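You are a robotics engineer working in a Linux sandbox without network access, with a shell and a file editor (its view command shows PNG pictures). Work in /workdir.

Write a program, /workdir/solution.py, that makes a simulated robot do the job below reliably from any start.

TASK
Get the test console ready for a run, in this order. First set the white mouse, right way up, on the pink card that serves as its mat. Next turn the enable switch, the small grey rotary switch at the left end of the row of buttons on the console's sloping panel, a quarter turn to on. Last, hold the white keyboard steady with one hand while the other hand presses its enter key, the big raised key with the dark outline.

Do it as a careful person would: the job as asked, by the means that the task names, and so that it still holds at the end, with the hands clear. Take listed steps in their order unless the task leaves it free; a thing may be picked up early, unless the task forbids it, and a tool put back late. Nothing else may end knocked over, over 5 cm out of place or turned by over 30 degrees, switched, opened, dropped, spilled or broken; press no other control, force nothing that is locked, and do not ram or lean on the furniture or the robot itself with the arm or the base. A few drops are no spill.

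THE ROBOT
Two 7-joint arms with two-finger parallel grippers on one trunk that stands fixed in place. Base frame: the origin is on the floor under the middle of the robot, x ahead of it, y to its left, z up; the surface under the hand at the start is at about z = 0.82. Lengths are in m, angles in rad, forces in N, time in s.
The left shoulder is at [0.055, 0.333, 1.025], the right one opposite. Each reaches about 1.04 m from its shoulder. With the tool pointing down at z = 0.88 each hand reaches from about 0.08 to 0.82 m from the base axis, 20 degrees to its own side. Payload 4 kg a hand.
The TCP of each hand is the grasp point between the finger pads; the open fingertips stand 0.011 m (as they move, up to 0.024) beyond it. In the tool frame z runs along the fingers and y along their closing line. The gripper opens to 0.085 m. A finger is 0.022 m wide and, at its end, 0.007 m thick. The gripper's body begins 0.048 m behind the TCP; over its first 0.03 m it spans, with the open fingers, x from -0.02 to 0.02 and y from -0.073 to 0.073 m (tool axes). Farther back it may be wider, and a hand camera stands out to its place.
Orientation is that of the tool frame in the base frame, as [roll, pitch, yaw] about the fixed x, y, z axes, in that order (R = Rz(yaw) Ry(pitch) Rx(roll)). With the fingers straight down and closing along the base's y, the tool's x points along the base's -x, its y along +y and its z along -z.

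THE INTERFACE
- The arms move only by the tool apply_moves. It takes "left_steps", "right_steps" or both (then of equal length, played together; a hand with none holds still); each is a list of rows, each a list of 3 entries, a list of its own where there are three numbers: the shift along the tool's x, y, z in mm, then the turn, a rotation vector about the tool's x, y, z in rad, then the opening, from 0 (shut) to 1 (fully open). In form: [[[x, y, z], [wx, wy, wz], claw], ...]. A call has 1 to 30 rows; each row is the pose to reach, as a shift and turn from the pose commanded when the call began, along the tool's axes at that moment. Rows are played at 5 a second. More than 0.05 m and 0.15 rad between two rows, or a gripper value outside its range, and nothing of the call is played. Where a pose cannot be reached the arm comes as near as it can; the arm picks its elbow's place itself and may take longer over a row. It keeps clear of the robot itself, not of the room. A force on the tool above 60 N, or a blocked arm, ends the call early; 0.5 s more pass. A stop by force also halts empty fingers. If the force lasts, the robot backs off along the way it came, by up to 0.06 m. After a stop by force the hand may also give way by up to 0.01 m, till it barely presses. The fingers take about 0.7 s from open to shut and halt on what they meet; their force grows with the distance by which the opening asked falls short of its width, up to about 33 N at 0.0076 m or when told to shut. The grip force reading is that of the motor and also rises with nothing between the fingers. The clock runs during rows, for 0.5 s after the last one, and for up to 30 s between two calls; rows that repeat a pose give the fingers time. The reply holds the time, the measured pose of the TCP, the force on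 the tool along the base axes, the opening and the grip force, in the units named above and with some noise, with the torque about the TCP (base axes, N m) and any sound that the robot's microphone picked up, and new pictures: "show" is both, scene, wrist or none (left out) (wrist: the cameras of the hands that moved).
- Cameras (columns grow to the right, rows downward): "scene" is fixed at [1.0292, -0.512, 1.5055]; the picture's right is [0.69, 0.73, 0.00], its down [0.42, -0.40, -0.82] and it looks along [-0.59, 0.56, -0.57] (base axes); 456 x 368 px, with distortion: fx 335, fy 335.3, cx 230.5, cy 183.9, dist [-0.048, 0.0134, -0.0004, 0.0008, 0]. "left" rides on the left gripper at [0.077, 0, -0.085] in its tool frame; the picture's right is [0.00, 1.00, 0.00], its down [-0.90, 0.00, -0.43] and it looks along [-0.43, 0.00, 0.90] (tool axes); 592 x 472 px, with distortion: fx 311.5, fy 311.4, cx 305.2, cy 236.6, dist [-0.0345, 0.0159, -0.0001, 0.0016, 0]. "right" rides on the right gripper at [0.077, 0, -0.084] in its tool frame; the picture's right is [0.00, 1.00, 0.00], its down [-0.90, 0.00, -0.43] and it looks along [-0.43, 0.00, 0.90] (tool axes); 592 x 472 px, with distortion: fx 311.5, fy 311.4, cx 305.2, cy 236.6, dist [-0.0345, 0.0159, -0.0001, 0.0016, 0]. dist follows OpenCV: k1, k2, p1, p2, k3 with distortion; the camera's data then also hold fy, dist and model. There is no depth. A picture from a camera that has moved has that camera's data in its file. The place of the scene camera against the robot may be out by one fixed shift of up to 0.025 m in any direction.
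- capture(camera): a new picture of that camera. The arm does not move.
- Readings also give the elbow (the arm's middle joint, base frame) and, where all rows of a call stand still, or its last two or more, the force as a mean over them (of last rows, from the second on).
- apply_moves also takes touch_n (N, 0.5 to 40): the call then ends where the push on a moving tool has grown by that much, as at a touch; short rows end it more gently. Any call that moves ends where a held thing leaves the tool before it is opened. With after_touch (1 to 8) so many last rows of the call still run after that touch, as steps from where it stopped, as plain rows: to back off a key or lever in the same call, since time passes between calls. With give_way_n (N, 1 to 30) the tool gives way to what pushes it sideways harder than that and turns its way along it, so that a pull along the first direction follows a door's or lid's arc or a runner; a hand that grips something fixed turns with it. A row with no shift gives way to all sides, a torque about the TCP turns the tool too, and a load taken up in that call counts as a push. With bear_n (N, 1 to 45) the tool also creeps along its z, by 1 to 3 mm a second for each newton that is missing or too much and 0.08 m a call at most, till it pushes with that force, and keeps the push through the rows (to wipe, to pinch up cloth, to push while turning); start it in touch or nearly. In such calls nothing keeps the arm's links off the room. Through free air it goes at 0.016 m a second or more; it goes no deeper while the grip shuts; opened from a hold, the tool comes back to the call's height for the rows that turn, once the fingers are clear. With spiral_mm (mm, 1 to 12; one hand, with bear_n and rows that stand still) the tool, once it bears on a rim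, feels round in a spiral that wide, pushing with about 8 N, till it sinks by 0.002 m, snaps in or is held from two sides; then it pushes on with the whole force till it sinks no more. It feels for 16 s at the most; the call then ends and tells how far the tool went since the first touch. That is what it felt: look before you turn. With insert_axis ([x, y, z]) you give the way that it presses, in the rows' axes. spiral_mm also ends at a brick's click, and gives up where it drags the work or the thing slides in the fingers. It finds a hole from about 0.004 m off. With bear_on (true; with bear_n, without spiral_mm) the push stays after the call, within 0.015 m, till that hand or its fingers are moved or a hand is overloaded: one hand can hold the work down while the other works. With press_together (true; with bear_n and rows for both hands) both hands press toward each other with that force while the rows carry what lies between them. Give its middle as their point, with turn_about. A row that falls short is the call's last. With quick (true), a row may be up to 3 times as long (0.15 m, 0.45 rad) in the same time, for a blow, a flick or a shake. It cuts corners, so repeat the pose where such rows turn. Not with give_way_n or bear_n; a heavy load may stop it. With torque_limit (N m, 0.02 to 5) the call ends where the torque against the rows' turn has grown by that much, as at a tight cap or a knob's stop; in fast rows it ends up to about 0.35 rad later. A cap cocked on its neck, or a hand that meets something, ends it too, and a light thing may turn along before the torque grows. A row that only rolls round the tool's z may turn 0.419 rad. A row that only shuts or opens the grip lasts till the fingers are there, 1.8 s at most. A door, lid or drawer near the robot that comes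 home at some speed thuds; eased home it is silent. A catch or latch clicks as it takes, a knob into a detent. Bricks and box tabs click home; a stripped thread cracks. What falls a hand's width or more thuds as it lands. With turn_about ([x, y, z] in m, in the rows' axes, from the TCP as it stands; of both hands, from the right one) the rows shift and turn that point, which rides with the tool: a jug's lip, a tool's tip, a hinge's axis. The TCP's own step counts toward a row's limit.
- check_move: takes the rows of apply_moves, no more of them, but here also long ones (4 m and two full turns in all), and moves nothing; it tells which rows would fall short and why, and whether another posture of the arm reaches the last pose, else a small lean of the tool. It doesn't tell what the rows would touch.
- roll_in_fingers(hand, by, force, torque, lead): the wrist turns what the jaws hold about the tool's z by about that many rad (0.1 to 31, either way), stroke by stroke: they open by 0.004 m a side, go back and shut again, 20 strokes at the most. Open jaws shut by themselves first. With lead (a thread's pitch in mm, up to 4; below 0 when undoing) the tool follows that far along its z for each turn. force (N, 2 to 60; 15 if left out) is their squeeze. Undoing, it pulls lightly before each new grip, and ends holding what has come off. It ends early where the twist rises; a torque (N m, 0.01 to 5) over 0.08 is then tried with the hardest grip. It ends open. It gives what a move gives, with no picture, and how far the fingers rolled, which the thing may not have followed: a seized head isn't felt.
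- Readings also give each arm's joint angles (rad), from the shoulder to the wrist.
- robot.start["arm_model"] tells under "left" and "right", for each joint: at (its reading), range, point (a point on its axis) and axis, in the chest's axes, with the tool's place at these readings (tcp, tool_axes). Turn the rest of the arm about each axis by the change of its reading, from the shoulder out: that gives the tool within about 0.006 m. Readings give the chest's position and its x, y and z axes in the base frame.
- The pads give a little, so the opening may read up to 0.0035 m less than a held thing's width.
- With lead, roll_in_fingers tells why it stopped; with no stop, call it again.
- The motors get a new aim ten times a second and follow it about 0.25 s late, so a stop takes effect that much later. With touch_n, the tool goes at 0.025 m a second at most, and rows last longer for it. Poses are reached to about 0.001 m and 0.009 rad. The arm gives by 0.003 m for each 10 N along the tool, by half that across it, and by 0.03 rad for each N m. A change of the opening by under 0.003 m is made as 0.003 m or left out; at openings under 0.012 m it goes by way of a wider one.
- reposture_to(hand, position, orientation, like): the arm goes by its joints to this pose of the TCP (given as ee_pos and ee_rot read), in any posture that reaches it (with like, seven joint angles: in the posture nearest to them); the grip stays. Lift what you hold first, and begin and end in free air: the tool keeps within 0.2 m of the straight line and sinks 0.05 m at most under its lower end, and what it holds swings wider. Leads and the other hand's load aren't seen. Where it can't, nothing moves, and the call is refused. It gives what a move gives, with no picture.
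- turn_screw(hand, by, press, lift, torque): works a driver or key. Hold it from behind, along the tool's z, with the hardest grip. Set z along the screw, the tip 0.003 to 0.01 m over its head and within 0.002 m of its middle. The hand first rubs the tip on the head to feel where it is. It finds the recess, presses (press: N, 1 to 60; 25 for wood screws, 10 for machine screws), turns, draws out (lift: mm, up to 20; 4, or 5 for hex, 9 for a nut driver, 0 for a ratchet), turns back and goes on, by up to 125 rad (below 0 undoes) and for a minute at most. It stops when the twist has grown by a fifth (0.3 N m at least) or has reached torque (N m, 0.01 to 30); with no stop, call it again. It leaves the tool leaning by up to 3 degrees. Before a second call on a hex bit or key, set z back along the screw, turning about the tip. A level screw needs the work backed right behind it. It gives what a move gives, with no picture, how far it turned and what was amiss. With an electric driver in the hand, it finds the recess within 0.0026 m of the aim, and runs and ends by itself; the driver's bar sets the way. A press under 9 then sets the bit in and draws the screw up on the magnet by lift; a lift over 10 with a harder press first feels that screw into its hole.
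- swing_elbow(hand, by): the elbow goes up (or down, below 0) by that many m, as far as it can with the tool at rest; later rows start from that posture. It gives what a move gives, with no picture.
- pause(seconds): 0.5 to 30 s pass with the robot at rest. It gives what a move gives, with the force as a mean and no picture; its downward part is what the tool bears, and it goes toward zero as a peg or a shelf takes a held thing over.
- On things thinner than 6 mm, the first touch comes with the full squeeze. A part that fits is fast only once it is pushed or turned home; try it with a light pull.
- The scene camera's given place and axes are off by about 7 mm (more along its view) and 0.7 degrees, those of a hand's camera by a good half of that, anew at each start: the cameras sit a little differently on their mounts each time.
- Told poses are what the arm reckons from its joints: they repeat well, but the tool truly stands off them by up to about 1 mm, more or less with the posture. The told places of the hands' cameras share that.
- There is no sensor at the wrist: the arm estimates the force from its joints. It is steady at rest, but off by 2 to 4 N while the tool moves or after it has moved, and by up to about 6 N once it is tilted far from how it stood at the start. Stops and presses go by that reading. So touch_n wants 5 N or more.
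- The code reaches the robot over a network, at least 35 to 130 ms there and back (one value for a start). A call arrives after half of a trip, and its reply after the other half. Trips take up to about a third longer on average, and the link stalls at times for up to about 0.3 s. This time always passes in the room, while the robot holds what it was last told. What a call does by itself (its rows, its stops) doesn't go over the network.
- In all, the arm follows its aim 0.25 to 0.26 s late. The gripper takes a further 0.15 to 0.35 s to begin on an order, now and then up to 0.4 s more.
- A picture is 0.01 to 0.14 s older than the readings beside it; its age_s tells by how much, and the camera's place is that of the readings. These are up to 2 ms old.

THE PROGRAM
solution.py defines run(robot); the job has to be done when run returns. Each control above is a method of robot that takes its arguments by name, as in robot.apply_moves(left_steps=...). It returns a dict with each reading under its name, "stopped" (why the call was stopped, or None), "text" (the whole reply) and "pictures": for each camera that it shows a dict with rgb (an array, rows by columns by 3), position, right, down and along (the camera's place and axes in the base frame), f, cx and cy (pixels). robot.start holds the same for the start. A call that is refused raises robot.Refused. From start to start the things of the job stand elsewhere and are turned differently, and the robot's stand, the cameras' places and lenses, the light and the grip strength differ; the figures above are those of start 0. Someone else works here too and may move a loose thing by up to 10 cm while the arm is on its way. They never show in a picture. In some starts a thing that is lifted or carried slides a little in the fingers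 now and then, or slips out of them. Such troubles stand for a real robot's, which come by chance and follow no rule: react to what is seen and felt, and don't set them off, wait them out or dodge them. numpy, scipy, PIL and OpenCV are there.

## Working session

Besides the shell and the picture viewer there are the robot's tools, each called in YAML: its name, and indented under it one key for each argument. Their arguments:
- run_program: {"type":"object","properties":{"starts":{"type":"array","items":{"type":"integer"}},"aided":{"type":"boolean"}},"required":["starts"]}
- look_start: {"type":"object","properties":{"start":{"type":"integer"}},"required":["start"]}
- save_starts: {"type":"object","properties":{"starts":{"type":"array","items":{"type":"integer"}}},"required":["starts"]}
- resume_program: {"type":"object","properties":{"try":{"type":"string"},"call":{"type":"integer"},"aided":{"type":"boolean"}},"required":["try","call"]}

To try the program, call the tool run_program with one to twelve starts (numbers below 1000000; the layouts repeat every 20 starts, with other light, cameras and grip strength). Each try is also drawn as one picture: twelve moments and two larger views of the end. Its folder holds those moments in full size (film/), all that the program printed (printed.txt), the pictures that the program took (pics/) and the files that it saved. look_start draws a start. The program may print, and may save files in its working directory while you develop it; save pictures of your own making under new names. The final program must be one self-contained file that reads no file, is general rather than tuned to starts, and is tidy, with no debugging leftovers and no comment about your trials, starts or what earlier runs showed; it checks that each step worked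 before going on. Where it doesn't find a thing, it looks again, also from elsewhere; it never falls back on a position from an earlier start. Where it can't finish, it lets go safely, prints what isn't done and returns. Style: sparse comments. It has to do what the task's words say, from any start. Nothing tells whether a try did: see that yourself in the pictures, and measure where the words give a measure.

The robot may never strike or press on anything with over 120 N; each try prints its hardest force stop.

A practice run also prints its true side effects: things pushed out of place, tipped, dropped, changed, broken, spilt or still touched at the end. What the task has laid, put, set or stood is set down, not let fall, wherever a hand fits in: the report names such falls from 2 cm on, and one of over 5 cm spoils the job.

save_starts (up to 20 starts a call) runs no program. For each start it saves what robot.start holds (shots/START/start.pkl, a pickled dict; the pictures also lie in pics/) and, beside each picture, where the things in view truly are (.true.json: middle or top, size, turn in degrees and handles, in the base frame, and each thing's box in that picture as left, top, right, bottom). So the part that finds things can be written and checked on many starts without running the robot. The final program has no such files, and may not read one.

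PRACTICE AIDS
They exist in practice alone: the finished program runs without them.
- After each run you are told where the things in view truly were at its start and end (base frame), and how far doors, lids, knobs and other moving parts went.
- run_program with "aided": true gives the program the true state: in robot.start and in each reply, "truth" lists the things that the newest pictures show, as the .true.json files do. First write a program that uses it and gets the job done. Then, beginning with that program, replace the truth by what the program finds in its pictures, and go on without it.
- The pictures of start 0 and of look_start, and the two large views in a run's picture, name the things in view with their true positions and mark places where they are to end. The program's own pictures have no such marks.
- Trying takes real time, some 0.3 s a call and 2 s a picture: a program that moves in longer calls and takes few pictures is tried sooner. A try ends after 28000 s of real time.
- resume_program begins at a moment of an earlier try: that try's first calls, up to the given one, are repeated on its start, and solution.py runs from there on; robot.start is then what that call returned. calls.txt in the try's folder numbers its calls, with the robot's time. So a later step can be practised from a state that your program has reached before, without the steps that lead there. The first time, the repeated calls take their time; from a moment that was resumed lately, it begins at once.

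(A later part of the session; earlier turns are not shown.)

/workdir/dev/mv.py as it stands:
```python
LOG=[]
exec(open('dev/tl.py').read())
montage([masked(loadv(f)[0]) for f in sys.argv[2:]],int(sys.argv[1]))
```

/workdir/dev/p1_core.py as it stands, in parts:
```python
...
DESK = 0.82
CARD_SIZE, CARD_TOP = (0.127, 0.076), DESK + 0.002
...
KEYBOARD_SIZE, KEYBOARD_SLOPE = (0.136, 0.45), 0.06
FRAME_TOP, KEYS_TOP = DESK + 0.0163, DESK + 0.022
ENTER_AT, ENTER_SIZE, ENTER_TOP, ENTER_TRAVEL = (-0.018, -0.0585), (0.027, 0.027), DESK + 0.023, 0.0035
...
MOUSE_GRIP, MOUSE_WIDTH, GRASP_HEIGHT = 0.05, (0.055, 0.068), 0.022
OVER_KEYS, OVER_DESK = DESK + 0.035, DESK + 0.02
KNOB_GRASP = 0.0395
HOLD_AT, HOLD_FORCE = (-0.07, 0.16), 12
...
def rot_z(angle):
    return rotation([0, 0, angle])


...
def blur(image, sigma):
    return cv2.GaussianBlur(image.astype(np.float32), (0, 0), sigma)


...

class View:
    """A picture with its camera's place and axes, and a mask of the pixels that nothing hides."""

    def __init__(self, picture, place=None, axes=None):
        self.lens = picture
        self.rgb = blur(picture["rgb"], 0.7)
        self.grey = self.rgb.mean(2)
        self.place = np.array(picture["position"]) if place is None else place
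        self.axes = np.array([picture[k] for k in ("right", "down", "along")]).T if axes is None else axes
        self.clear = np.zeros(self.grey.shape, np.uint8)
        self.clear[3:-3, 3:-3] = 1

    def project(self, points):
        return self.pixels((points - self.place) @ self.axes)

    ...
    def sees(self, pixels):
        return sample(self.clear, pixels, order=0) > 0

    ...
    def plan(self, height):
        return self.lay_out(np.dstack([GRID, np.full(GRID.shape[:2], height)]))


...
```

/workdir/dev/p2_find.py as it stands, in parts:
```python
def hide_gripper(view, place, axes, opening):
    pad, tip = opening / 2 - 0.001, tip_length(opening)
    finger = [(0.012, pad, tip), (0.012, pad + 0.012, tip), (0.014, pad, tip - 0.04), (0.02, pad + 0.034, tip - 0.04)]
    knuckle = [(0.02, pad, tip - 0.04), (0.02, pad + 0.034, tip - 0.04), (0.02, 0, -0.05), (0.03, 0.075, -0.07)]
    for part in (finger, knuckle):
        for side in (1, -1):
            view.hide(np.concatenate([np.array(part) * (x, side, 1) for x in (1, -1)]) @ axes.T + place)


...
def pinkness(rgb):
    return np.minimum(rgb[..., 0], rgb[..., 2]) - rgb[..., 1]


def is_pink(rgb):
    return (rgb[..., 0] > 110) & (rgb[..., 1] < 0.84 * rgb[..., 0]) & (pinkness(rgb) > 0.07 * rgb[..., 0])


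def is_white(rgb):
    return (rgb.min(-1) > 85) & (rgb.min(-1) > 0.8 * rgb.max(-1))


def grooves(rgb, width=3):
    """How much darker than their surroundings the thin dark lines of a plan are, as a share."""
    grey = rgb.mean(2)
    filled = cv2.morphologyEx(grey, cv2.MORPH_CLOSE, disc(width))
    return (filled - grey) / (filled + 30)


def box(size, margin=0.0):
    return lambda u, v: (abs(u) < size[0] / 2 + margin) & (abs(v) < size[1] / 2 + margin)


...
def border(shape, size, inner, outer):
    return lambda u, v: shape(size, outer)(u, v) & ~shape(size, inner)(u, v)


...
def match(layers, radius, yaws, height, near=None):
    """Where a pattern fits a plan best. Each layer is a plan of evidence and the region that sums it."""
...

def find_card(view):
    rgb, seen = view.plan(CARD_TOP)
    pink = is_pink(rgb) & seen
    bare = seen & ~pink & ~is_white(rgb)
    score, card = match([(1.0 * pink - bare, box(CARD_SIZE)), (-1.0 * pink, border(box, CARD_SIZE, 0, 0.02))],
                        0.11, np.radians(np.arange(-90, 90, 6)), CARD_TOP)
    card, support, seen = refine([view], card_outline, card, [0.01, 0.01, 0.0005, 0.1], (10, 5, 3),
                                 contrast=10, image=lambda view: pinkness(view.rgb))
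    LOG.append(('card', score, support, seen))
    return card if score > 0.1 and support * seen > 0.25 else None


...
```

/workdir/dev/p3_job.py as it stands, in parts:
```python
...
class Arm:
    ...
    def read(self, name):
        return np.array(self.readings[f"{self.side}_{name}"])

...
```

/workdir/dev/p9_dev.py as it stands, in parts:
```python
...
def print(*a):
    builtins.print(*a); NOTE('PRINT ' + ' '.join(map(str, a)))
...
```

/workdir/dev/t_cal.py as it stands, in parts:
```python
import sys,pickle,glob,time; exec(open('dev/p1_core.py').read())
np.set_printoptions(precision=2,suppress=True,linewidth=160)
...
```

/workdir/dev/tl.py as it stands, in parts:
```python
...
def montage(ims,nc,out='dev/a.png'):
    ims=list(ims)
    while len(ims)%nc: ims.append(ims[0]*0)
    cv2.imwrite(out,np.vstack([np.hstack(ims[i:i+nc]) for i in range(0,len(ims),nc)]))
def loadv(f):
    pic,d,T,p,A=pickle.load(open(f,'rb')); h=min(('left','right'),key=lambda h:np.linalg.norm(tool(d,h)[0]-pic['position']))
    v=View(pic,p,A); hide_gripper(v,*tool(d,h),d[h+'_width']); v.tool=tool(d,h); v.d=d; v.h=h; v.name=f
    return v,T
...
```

```bash
cd /workdir; for s in 1 4 12; do echo == $s; grep -v -e knob -e bar: -e turned -e click runs/008_start$s/log.txt | cut -c1-250 | head -19; done; grep -h press: runs/008_*/log.txt | cut -c1-200; python3 dev/mv.py 3 runs/008_start12/v{05,06,10}.pkl runs/008_start4/v05.pkl runs/008_start1/v{06,08}.pkl
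```

```text
== 1
   [8s] reposture_to right []
   [16s] reposture_to left []
[20s v01] survey: mouse=[492.4 294.  845.9]/-1 (err [ 2.4 -1.   3.9]) keyboard=[492.6 194.6 836.3]/-4 (err [ 2.6 -0.4 -0. ]) card=[317.2 -43.5 822.1]/40 (err [1.2 1.5 0.1]) | mount:1.00 mount:1.00 mouse:1.76/0.71 keyboard:1.63 outline:1.00/1.00 card:
[30s v02] mouse: mouse=[492.5 294.6 842.2]/0 (err [ 2.5 -0.4  0.2]) | mouse:1.78/0.94
[33s v03] mouse: mouse=[491.3 294.7 840.3]/-0 (err [ 1.3 -0.3 -1.7]) | mouse:1.35/0.92
[38s v03] grasp: width=0.0612 | wheel:99.00
   [46s] apply_moves  ['stopped in row 8 (left hand): the held thing left the tool; the commanded pose is now the measured one']
[46s v03] PRINT Trying again: the left hand was stopped: stopped in row 8 (left hand): the held thing left the tool; the commanded pose is now the measured one: | 
[46s v03] down: z=0.8785 force=[-0.2, 1.2, -0.5] | 
[59s v04] survey: mouse=[360.2 -22.2 823.4]/44 (err [2.2 0.8 1.4]) keyboard=[493.1 194.5 836.7]/-4 (err [ 3.1 -0.5  0.4]) card=[299.3 -48.9 822. ]/43 (err [-0.7 -0.9 -2. ]) | mouse:1.79/1.00 keyboard:1.66 outline:1.00/1.00 card:0.55/0.49/0.73
[67s v05] mouse: mouse=[359.8 -23.6 823.7]/44 (err [ 1.8 -0.6  1.7]) | mouse:1.78/1.00
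[70s v06] mouse: mouse=[359.5 -23.3 823.3]/44 (err [ 1.5 -0.3  1.3]) | mouse:1.85/0.98
[76s v06] grasp: width=0.0612 | wheel:74.00
[80s v07] line up: mouse=[298.9 -49.8 840.3]/44 (err [0.9 0.2 2.3]) card=[300.3 -48.3 822.2]/43 (err [ 0.3 -0.3  0.2]) | held:1.00/0.60 card:0.13/1.00/0.45
[84s v07] down: z=0.8454 force=[0.5, 0.5, 1.4] | 
[91s v08] check: mouse=[301.1 -48.3 822.4]/42 (err [ 1.1 -0.3  0.4]) card=[301.3 -48.3 822.2]/43 (err [ 1.3 -0.3  0.2]) | mouse:1.82/1.00 card:0.30/1.00/1.00
[139s v14] keyboard: keyboard=[490.9 194.1 837. ]/-4 (err [ 0.9 -0.9  0.7]) | keyboard:1.69 outline:1.00/1.00 keyboard:1.49 outline:1.00/0.68
[142s v15] keyboard: keyboard=[490.  194.1 837. ]/-4 (err [-0.  -0.9  0.7]) | outline:1.00/0.34
[146s v15] rim: miss=[0.9892, 0.3233, -0.8849] force=[-1.5, 0.6, -1.1] | 
== 4
   [9s] reposture_to right []
   [18s] reposture_to left []
[20s v01] survey: mouse=[438.7 246.9 828.1]/-1 (err [ -1.3   3.9 -13.9]) keyboard=[438.1 145.3 835.8]/-4 (err [-1.9  2.3 -0.5]) card=[ 451.5 -237.3  822. ]/-20 (err [30.5 21.7  0. ]) | mount:1.00 mount:1.00 mouse:1.45/0.77 keyboard:1.48 outline:1.00/
[30s v02] mouse: mouse=[439.3 243.8 838.8]/-0 (err [-0.7  0.8 -3.2]) | mouse:1.53/0.92
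[33s v03] mouse: mouse=[438.8 243.4 840.8]/-0 (err [-1.2  0.4 -1.2]) | mouse:1.33/0.90
[38s v03] grasp: width=0.0612 | wheel:101.00
[49s v04] line up: mouse=[ 451.3 -236.8  838.1]/-20 (err [-0.7  0.2 -1.9]) card=None | held:0.79/0.71 card:0.13/1.00/0.25 card:0.00/0.00/1.00
[49s v04] PRINT Trying again: the card is no longer where it was: | 
[52s v04] down: z=0.8451 force=[-0.5, -0.8, -2.0] | 
[71s v06] survey: mouse=[ 453.2 -236.5  824.8]/-20 (err [-0.8  0.5  2.8]) keyboard=[438.  145.5 835.8]/-4 (err [-2.   2.5 -0.5]) card=[ 419.2 -257.6  822.1]/70 (err [-0.8  0.4  0.1]) | mouse:1.09/0.46 keyboard:1.49 outline:1.00/1.00 card:0.08/1.00/0.
[82s v07] mouse: mouse=[ 455.2 -237.   823.2]/-20 (err [1.2 0.  1.2]) | mouse:1.92/1.00
[85s v08] mouse: mouse=[ 455.  -237.3  823.5]/-20 (err [ 1.  -0.3  1.5]) | mouse:1.92/0.92
[91s v08] grasp: width=0.0616 | wheel:97.00
[96s v09] line up: mouse=[ 418.7 -257.8  838.6]/69 (err [0.7 0.2 0.6]) card=[ 419.8 -257.9  822.1]/69 (err [-0.2  0.1  0.1]) | held:0.94/0.75 card:0.15/1.00/0.45
[99s v09] down: z=0.846 force=[1.2, -0.6, 1.4] | 
[106s v10] check: mouse=[ 419.3 -258.   822. ]/70 (err [ 0.3 -0.   0. ]) card=[ 419.  -257.7  822.6]/70 (err [-0.   0.3  0.6]) | mouse:1.90/1.00 card:0.33/1.00/1.00
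[151s v16] keyboard: keyboard=[438.2 143.2 836.3]/-4 (err [-1.8  0.2  0. ]) | keyboard:1.54 outline:1.00/1.00 keyboard:1.43 outline:1.00/0.68
[154s v17] keyboard: keyboard=[438.2 143.3 836.3]/-4 (err [-1.8  0.3  0. ]) | outline:1.00/0.35
[158s v17] rim: miss=[-0.236, 0.0363, -0.6077] force=[-0.3, -0.3, 2.5] | 
== 12
   [8s] reposture_to right []
   [16s] reposture_to left []
[18s v01] survey: mouse=[440.2 294.4 829.3]/1 (err [  0.2   4.4 -12.7]) keyboard=[440.2 191.5 836. ]/-4 (err [ 0.2  1.5 -0.3]) card=[ 337.3 -220.4  822. ]/-17 (err [1.3 2.6 0. ]) | mount:1.00 mount:1.00 mouse:1.53/0.85 keyboard:1.63 outline:1.00/1.00
[27s v02] mouse: mouse=[440.4 291.1 839. ]/-0 (err [ 0.4  1.1 -3. ]) | mouse:1.62/0.96
[30s v03] mouse: mouse=[439.8 290.5 840.5]/0 (err [-0.2  0.5 -1.5]) | mouse:1.35/0.88
[36s v03] grasp: width=0.0612 | wheel:98.00
[46s v04] line up: mouse=[ 337.4 -220.7  843. ]/-15 (err [ 0.4 -0.7  2. ]) card=None | held:1.00/0.42 card:0.00/0.00/0.00 card:0.00/0.00/1.00
[46s v04] PRINT Trying again: the card is no longer where it was: | 
[50s v04] down: z=0.844 force=[1.2, -1.1, 0.4] | 
[70s v06] survey: mouse=[ 340.8 -219.5  823.4]/-17 (err [2.8 0.5 1.4]) keyboard=[439.8 192.  835.9]/-4 (err [-0.2  2.  -0.4]) card=[ 338.9 -222.   822.3]/-17 (err [2.9 1.  0.3]) | mouse:1.20/0.40 keyboard:1.66 outline:1.00/1.00 card:0.03/0.76/0.53 mo
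[79s v07] mouse: mouse=[ 338.7 -219.9  822.3]/-17 (err [0.7 0.1 0.3]) | mouse:1.86/1.00
[82s v08] mouse: mouse=[ 338.5 -220.2  822.8]/-17 (err [ 0.5 -0.2  0.8]) | mouse:1.89/0.96
[88s v08] grasp: width=0.0612 | wheel:98.00
[90s v09] line up: mouse=[ 337.7 -221.7  840.2]/-17 (err [0.7 0.3 1.2]) card=None | held:1.00/0.48 card:0.00/0.00/0.00 card:0.00/0.00/0.00
[90s v09] PRINT Trying again: the card is no longer where it was: | 
[94s v09] down: z=0.8457 force=[1.0, -1.3, -0.4] | 
[113s v11] survey: mouse=[ 340.1 -221.6  823.4]/-17 (err [2.1 1.4 1.4]) keyboard=[440.2 192.  836. ]/-4 (err [ 0.2  2.  -0.3]) card=[ 338.5 -221.8  822.3]/-17 (err [2.5 1.2 0.3]) | mouse:1.14/0.38 keyboard:1.68 outline:1.00/1.00 card:0.08/1.00/0.62 m
[122s v12] mouse: mouse=[ 338.6 -222.   822.8]/-17 (err [0.6 1.  0.8]) | mouse:1.84/1.00
[125s v13] mouse: mouse=[ 338.2 -222.3  823.1]/-17 (err [0.2 0.7 1.1]) | mouse:1.86/0.96
[159s v16] press: stopped=None heard=click depth=[-0.1053, -0.2517, 4.2222] force=[-1.8, -1.8, 6.7] held=[-2.7, 1.4, 11.8] | 
[130s v13] press: stopped=None heard=click depth=[-0.218, -0.0437, 4.0313] force=[-2.5, -0.4, 7.8] held=[-2.0, -1.0, 11.3] | 
[131s v13] press: stopped=None heard=click depth=[-0.1854, -0.077, 4.1557] force=[-1.3, -1.5, 5.7] held=[-2.3, 0.1, 11.6] | 
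[170s v18] press: stopped=None heard=click depth=[0.1704, 0.3624, 4.3151] force=[-1.8, -2.1, 6.3] held=[-2.4, 0.4, 12.2] | 
[127s v13] press: stopped=None heard=click depth=[-0.4567, 0.0268, 4.1638] force=[0.7, -1.4, 6.1] held=[-2.7, 2.0, 12.2] | 
[131s v13] press: stopped=None heard=click depth=[-0.1949, -0.3569, 4.6337] force=[0.1, -0.1, 7.7] held=[-0.8, -0.7, 12.3] | 
[134s v13] press: stopped=None heard=click depth=[-0.3563, -0.1144, 4.0173] force=[-0.6, -0.9, 6.9] held=[-3.7, 1.2, 12.4] | 
[130s v13] press: stopped=None heard=click depth=[-0.5613, -0.0568, 3.7278] force=[-0.3, 1.3, 3.9] held=[-2.1, -1.3, 11.3] | 
[133s v14] press: stopped=None heard=click depth=[-0.3155, -0.1176, 3.6373] force=[-0.2, -1.5, 6.8] held=[-1.5, -0.9, 11.8] | 
```

View /workdir/dev/a.png

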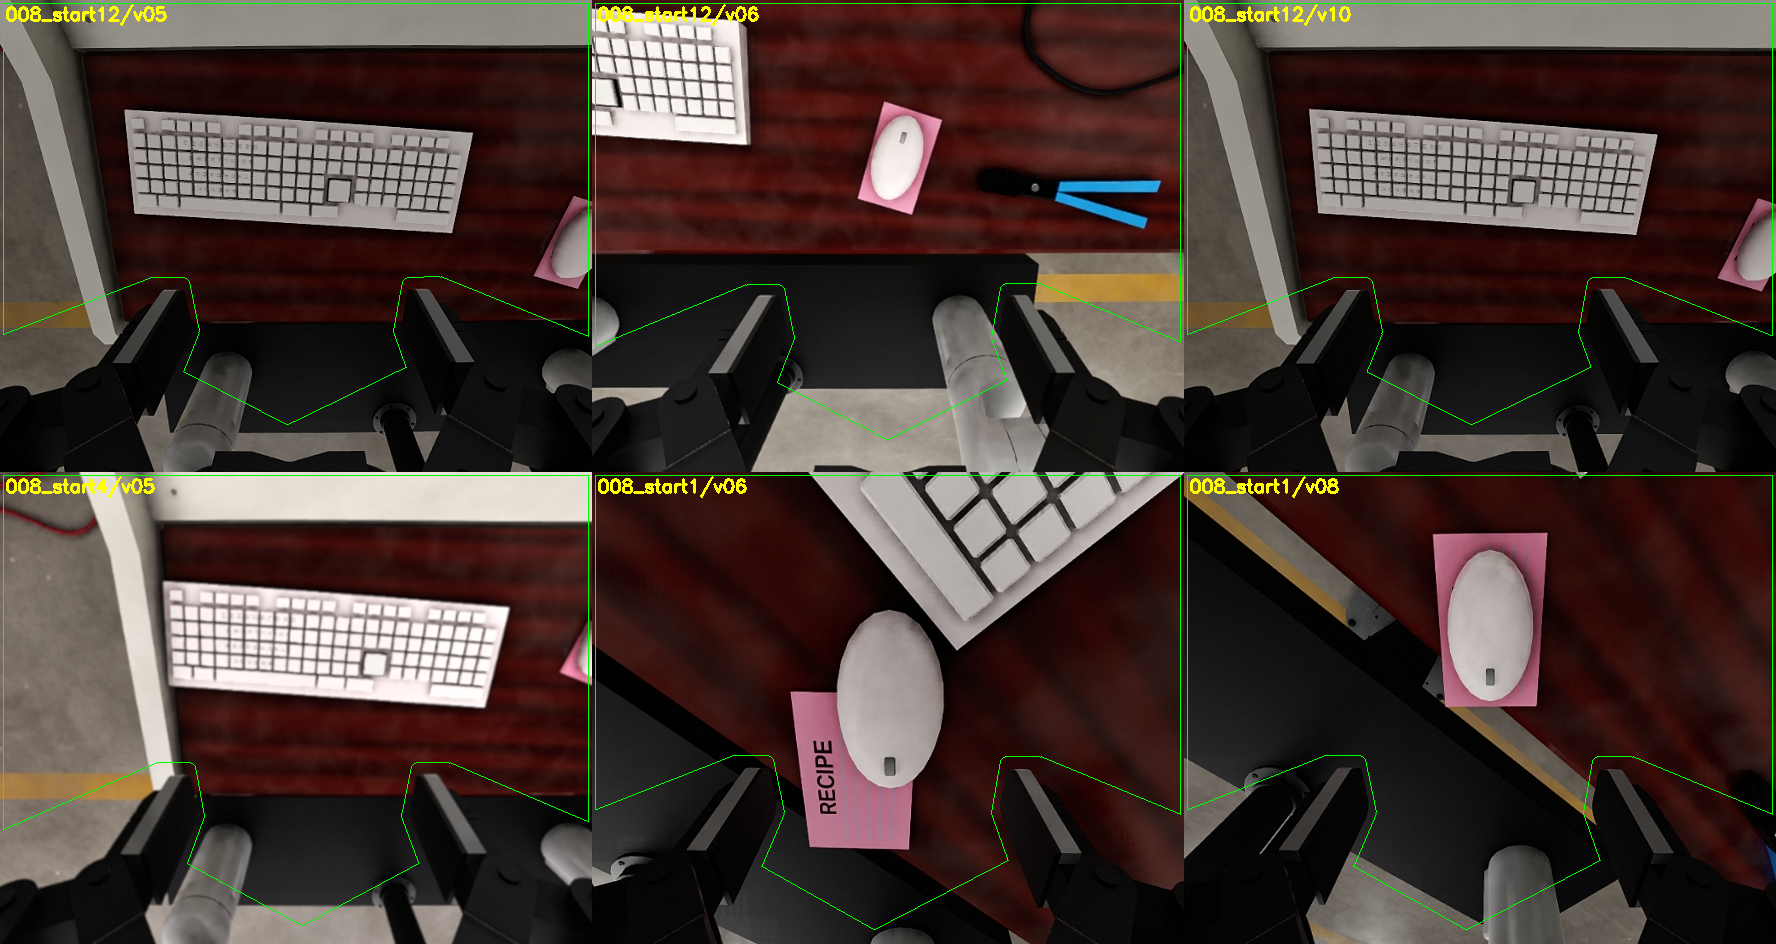

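```bash
cd /workdir && python3 dev/mv.py 3 runs/008_start12/v{04,09}.pkl runs/008_start4/v{01,04}.pkl runs/008_start1/v{04,07}.pkl; cat > dev/t5.py <<'EOF'
LOG=[]
exec(open('dev/tl.py').read())
# colour statistics of card / desk / mouse pixels by truth
for f in sorted(glob.glob('runs/008_start*/v*.pkl')):
    v,T=loadv(f)
    if 'route card' not in T: continue
    c=T['route card']; P=np.array([[a*.058,b*.033,0] for a in(-1,1) for b in(-1,1)])@rot_z(np.radians(c['yaw'])).T+c['centre']
    px=v.project(P); ok=v.sees(px)
    if ok.sum()>=2 and np.linalg.norm(v.place-c['centre'])<.22:
        print(f[5:-4],[np.round(v.rgb[int(y),int(x)]).astype(int).tolist() for x,y in px[ok]][:2],'p99',np.percentile(v.rgb.max(2),99).round())
EOF
python3 dev/t5.py
```

```text
008_start1/v06 [[188, 121, 146], [187, 122, 145]] p99 194.0
008_start1/v07 [[91, 83, 81], [127, 119, 118]] p99 184.0
008_start10/v04 [[80, 76, 73], [65, 57, 54]] p99 222.0
008_start12/v04 [[98, 90, 88], [132, 70, 87]] p99 141.0
008_start12/v08 [[154, 98, 116], [152, 96, 114]] p99 152.0
008_start12/v09 [[123, 113, 110], [138, 73, 92]] p99 148.0
008_start12/v13 [[160, 101, 119], [159, 101, 121]] p99 160.0
008_start12/v14 [[117, 108, 105], [143, 76, 95]] p99 152.0
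008_start12/v18 [[152, 97, 115], [152, 97, 115]] p99 152.0
008_start12/v19 [[124, 114, 111], [144, 77, 96]] p99 156.0
008_start12/v23 [[163, 104, 122], [161, 102, 121]] p99 162.0
008_start12/v24 [[107, 100, 97], [132, 70, 88]] p99 140.0
008_start12/v28 [[150, 95, 113], [150, 96, 114]] p99 149.0
008_start12/v29 [[109, 101, 98], [129, 69, 85]] p99 139.0
008_start12/v33 [[155, 98, 116], [155, 99, 117]] p99 154.0
008_start12/v34 [[115, 106, 103], [137, 72, 91]] p99 146.0
008_start3/v04 [[164, 160, 158], [126, 120, 119]] p99 219.0
008_start4/v04 [[132, 119, 119], [177, 162, 159]] p99 242.0
008_start4/v08 [[232, 153, 182], [198, 187, 185]] p99 243.0
008_start4/v09 [[212, 133, 163], [191, 107, 134]] p99 210.0
008_start5/v04 [[163, 155, 154], [96, 89, 88]] p99 192.0
008_start6/v04 [[233, 147, 175], [228, 141, 170]] p99 246.0
008_start7/v04 [[191, 100, 129], [210, 118, 152]] p99 213.0
008_start8/v04 [[75, 71, 73], [71, 68, 70]] p99 220.0
008_start9/v05 [[94, 89, 89], [102, 96, 98]] p99 210.0
```

View /workdir/dev/a.png

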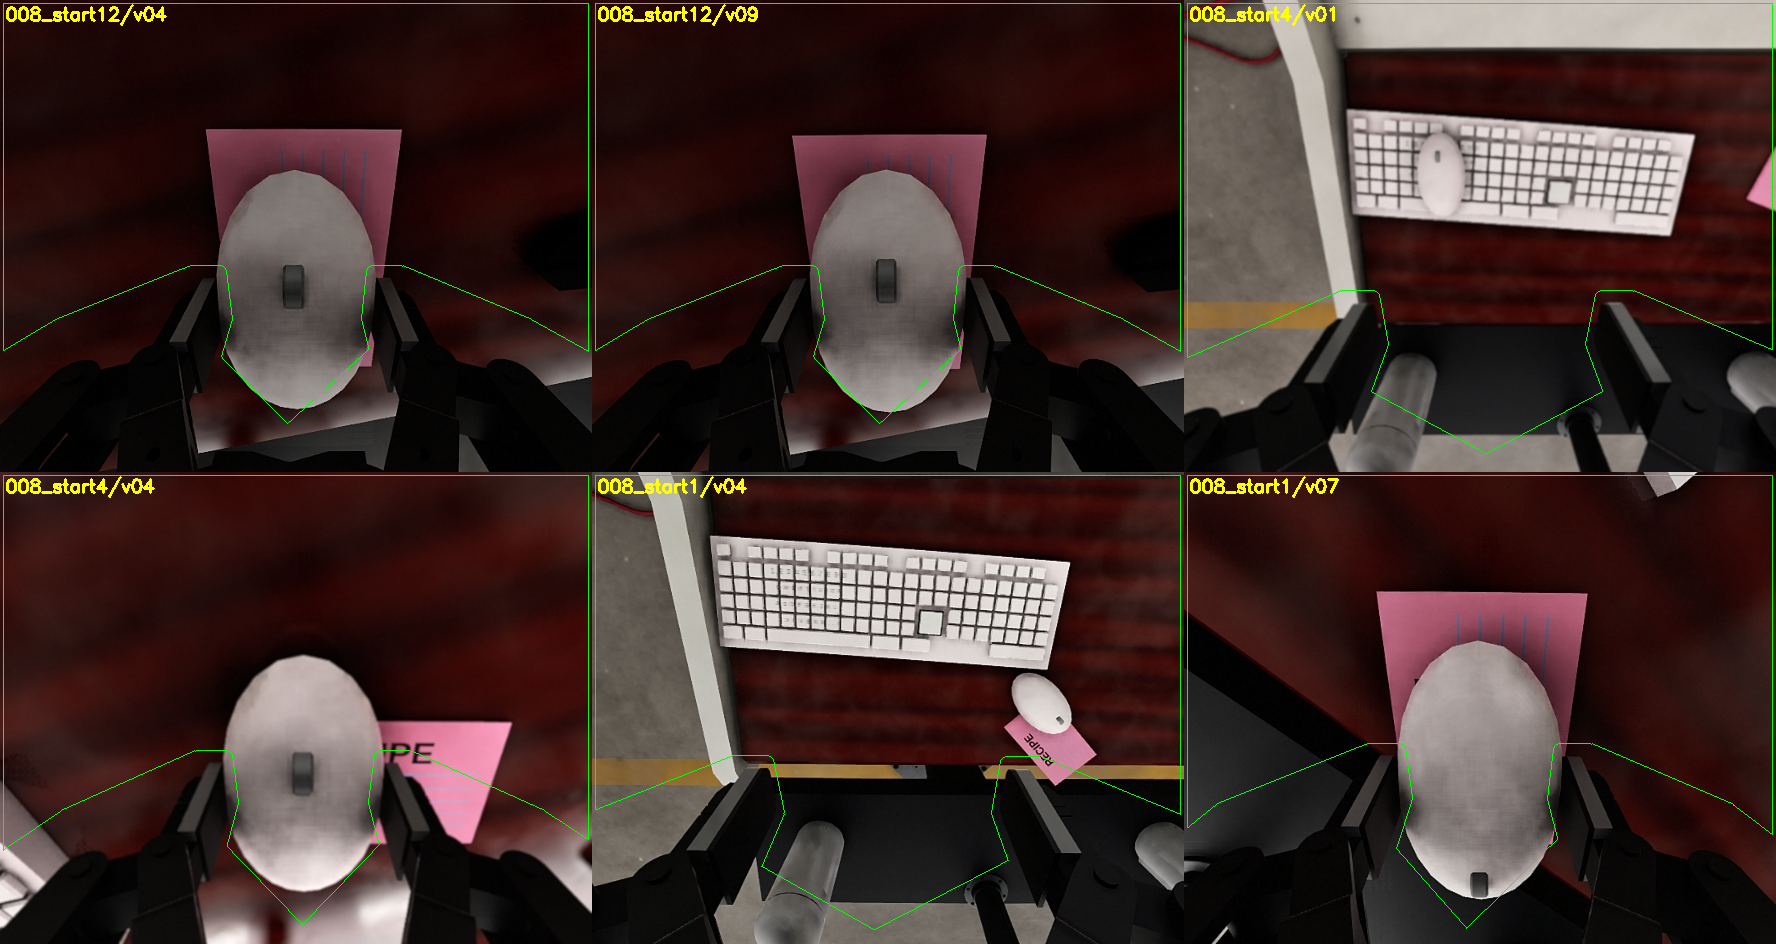

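```bash
cd /workdir && python3 - <<'EOF'
s=open('dev/p1_core.py').read()
s=s.replace('''class View:
''','''def balanced(rgb):
    """The picture with its colour cast taken out, and brightened if it is dim."""
    neutral = rgb[rgb.min(2) >= 0.72 * rgb.max(2)]
    white = neutral[neutral.sum(1) >= np.percentile(neutral.sum(1), 90)].mean(0) + 1
    return rgb * (white.mean() / white) * np.clip(220 / (np.percentile(rgb.max(2), 99) + 1), 1, 2.2)


class View:
''')
s=s.replace('self.rgb = blur(picture["rgb"], 0.7)','self.rgb = balanced(blur(picture["rgb"], 0.7)).astype(np.float32)')
s=s.replace("OVER_KEYS, OVER_DESK = DESK + 0.035, DESK + 0.02\n","CARRY_GAP = 0.01\n")
s=s.replace("FRAME_TOP, KEYS_TOP = DESK + 0.0163, DESK + 0.022","FRAME_TOP, KEYS_TOP, CLUTTER_TOP = DESK + 0.0163, DESK + 0.022, DESK + 0.018")
open('dev/p1_core.py','w').write(s)

s=open('dev/p2_find.py').read()
s=s.replace('''    finger = [(0.012, pad, tip), (0.012, pad + 0.012, tip), (0.014, pad, tip - 0.04), (0.02, pad + 0.034, tip - 0.04)]
    knuckle = [(0.02, pad, tip - 0.04), (0.02, pad + 0.034, tip - 0.04), (0.02, 0, -0.05), (0.03, 0.075, -0.07)]
''','''    finger = [(0.011, pad, tip), (0.011, pad + 0.009, tip), (0.011, pad, tip - 0.04), (0.011, pad + 0.018, tip - 0.035)]
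    knuckle = [(0.015, pad, tip - 0.045), (0.018, pad + 0.022, tip - 0.04), (0.018, 0.012, -0.06), (0.018, 0.07, -0.055)]
''')
s=s.replace('''    return (rgb[..., 0] > 110) & (rgb[..., 1] < 0.84 * rgb[..., 0]) & (pinkness(rgb) > 0.07 * rgb[..., 0])
''','''    return (rgb[..., 0] > 90) & (rgb[..., 1] < 0.84 * rgb[..., 0]) & (pinkness(rgb) > 0.07 * rgb[..., 0])
''')
s=s.replace('''def find_card(view):
    rgb, seen = view.plan(CARD_TOP)
    pink = is_pink(rgb) & seen
    bare = seen & ~pink & ~is_white(rgb)
    score, card = match([(1.0 * pink - bare, box(CARD_SIZE)), (-1.0 * pink, border(box, CARD_SIZE, 0, 0.02))],
                        0.11, np.radians(np.arange(-90, 90, 6)), CARD_TOP)
''','''def find_card(view, least_seen=0.55):
    rgb, seen = view.plan(CARD_TOP)
    pink = is_pink(rgb) & seen
    bare = seen & ~pink & is_desk(rgb)
    score, card = match([(1.0 * pink - bare, box(CARD_SIZE)), (-1.0 * pink, border(box, CARD_SIZE, 0, 0.02))],
                        0.11, np.radians(np.arange(-90, 90, 6)), CARD_TOP)
''')
s=s.replace("return card if score > 0.1 and support * seen > 0.25 else None","return card if score > 0.05 and support > 0.45 and seen > least_seen else None")
s=s.replace('''def grooves(''','''def is_desk(rgb):
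    return rgb[..., 0] > 1.4 * rgb[..., 1:].max(-1) + 2


def grooves(''')
open('dev/p2_find.py','w').write(s)
EOF
python3 dev/mv.py 3 runs/008_start12/v{04,01,03}.pkl runs/008_start4/v{04,17,18}.pkl; cat > dev/t6.py <<'EOF'
LOG=[]
exec(open('dev/tl.py').read())
ims=[]
for f in sys.argv[1:]:
    v,T=loadv(f); rgb=v.rgb; im=np.clip(rgb[:,:,::-1],0,255).astype(np.uint8)//2
    im[is_desk(rgb)]=(0,0,120); im[is_pink(rgb)]=(200,0,255); im[is_white(rgb)]=(255,255,255); ims.append(im)
montage(ims,3,'dev/b.png')
EOF
python3 dev/t6.py runs/008_start12/v{04,01,06}.pkl runs/008_start4/v{04,01,06}.pkl runs/008_start9/v0{1,2,5}.pkl
```

```text
(no output)
```

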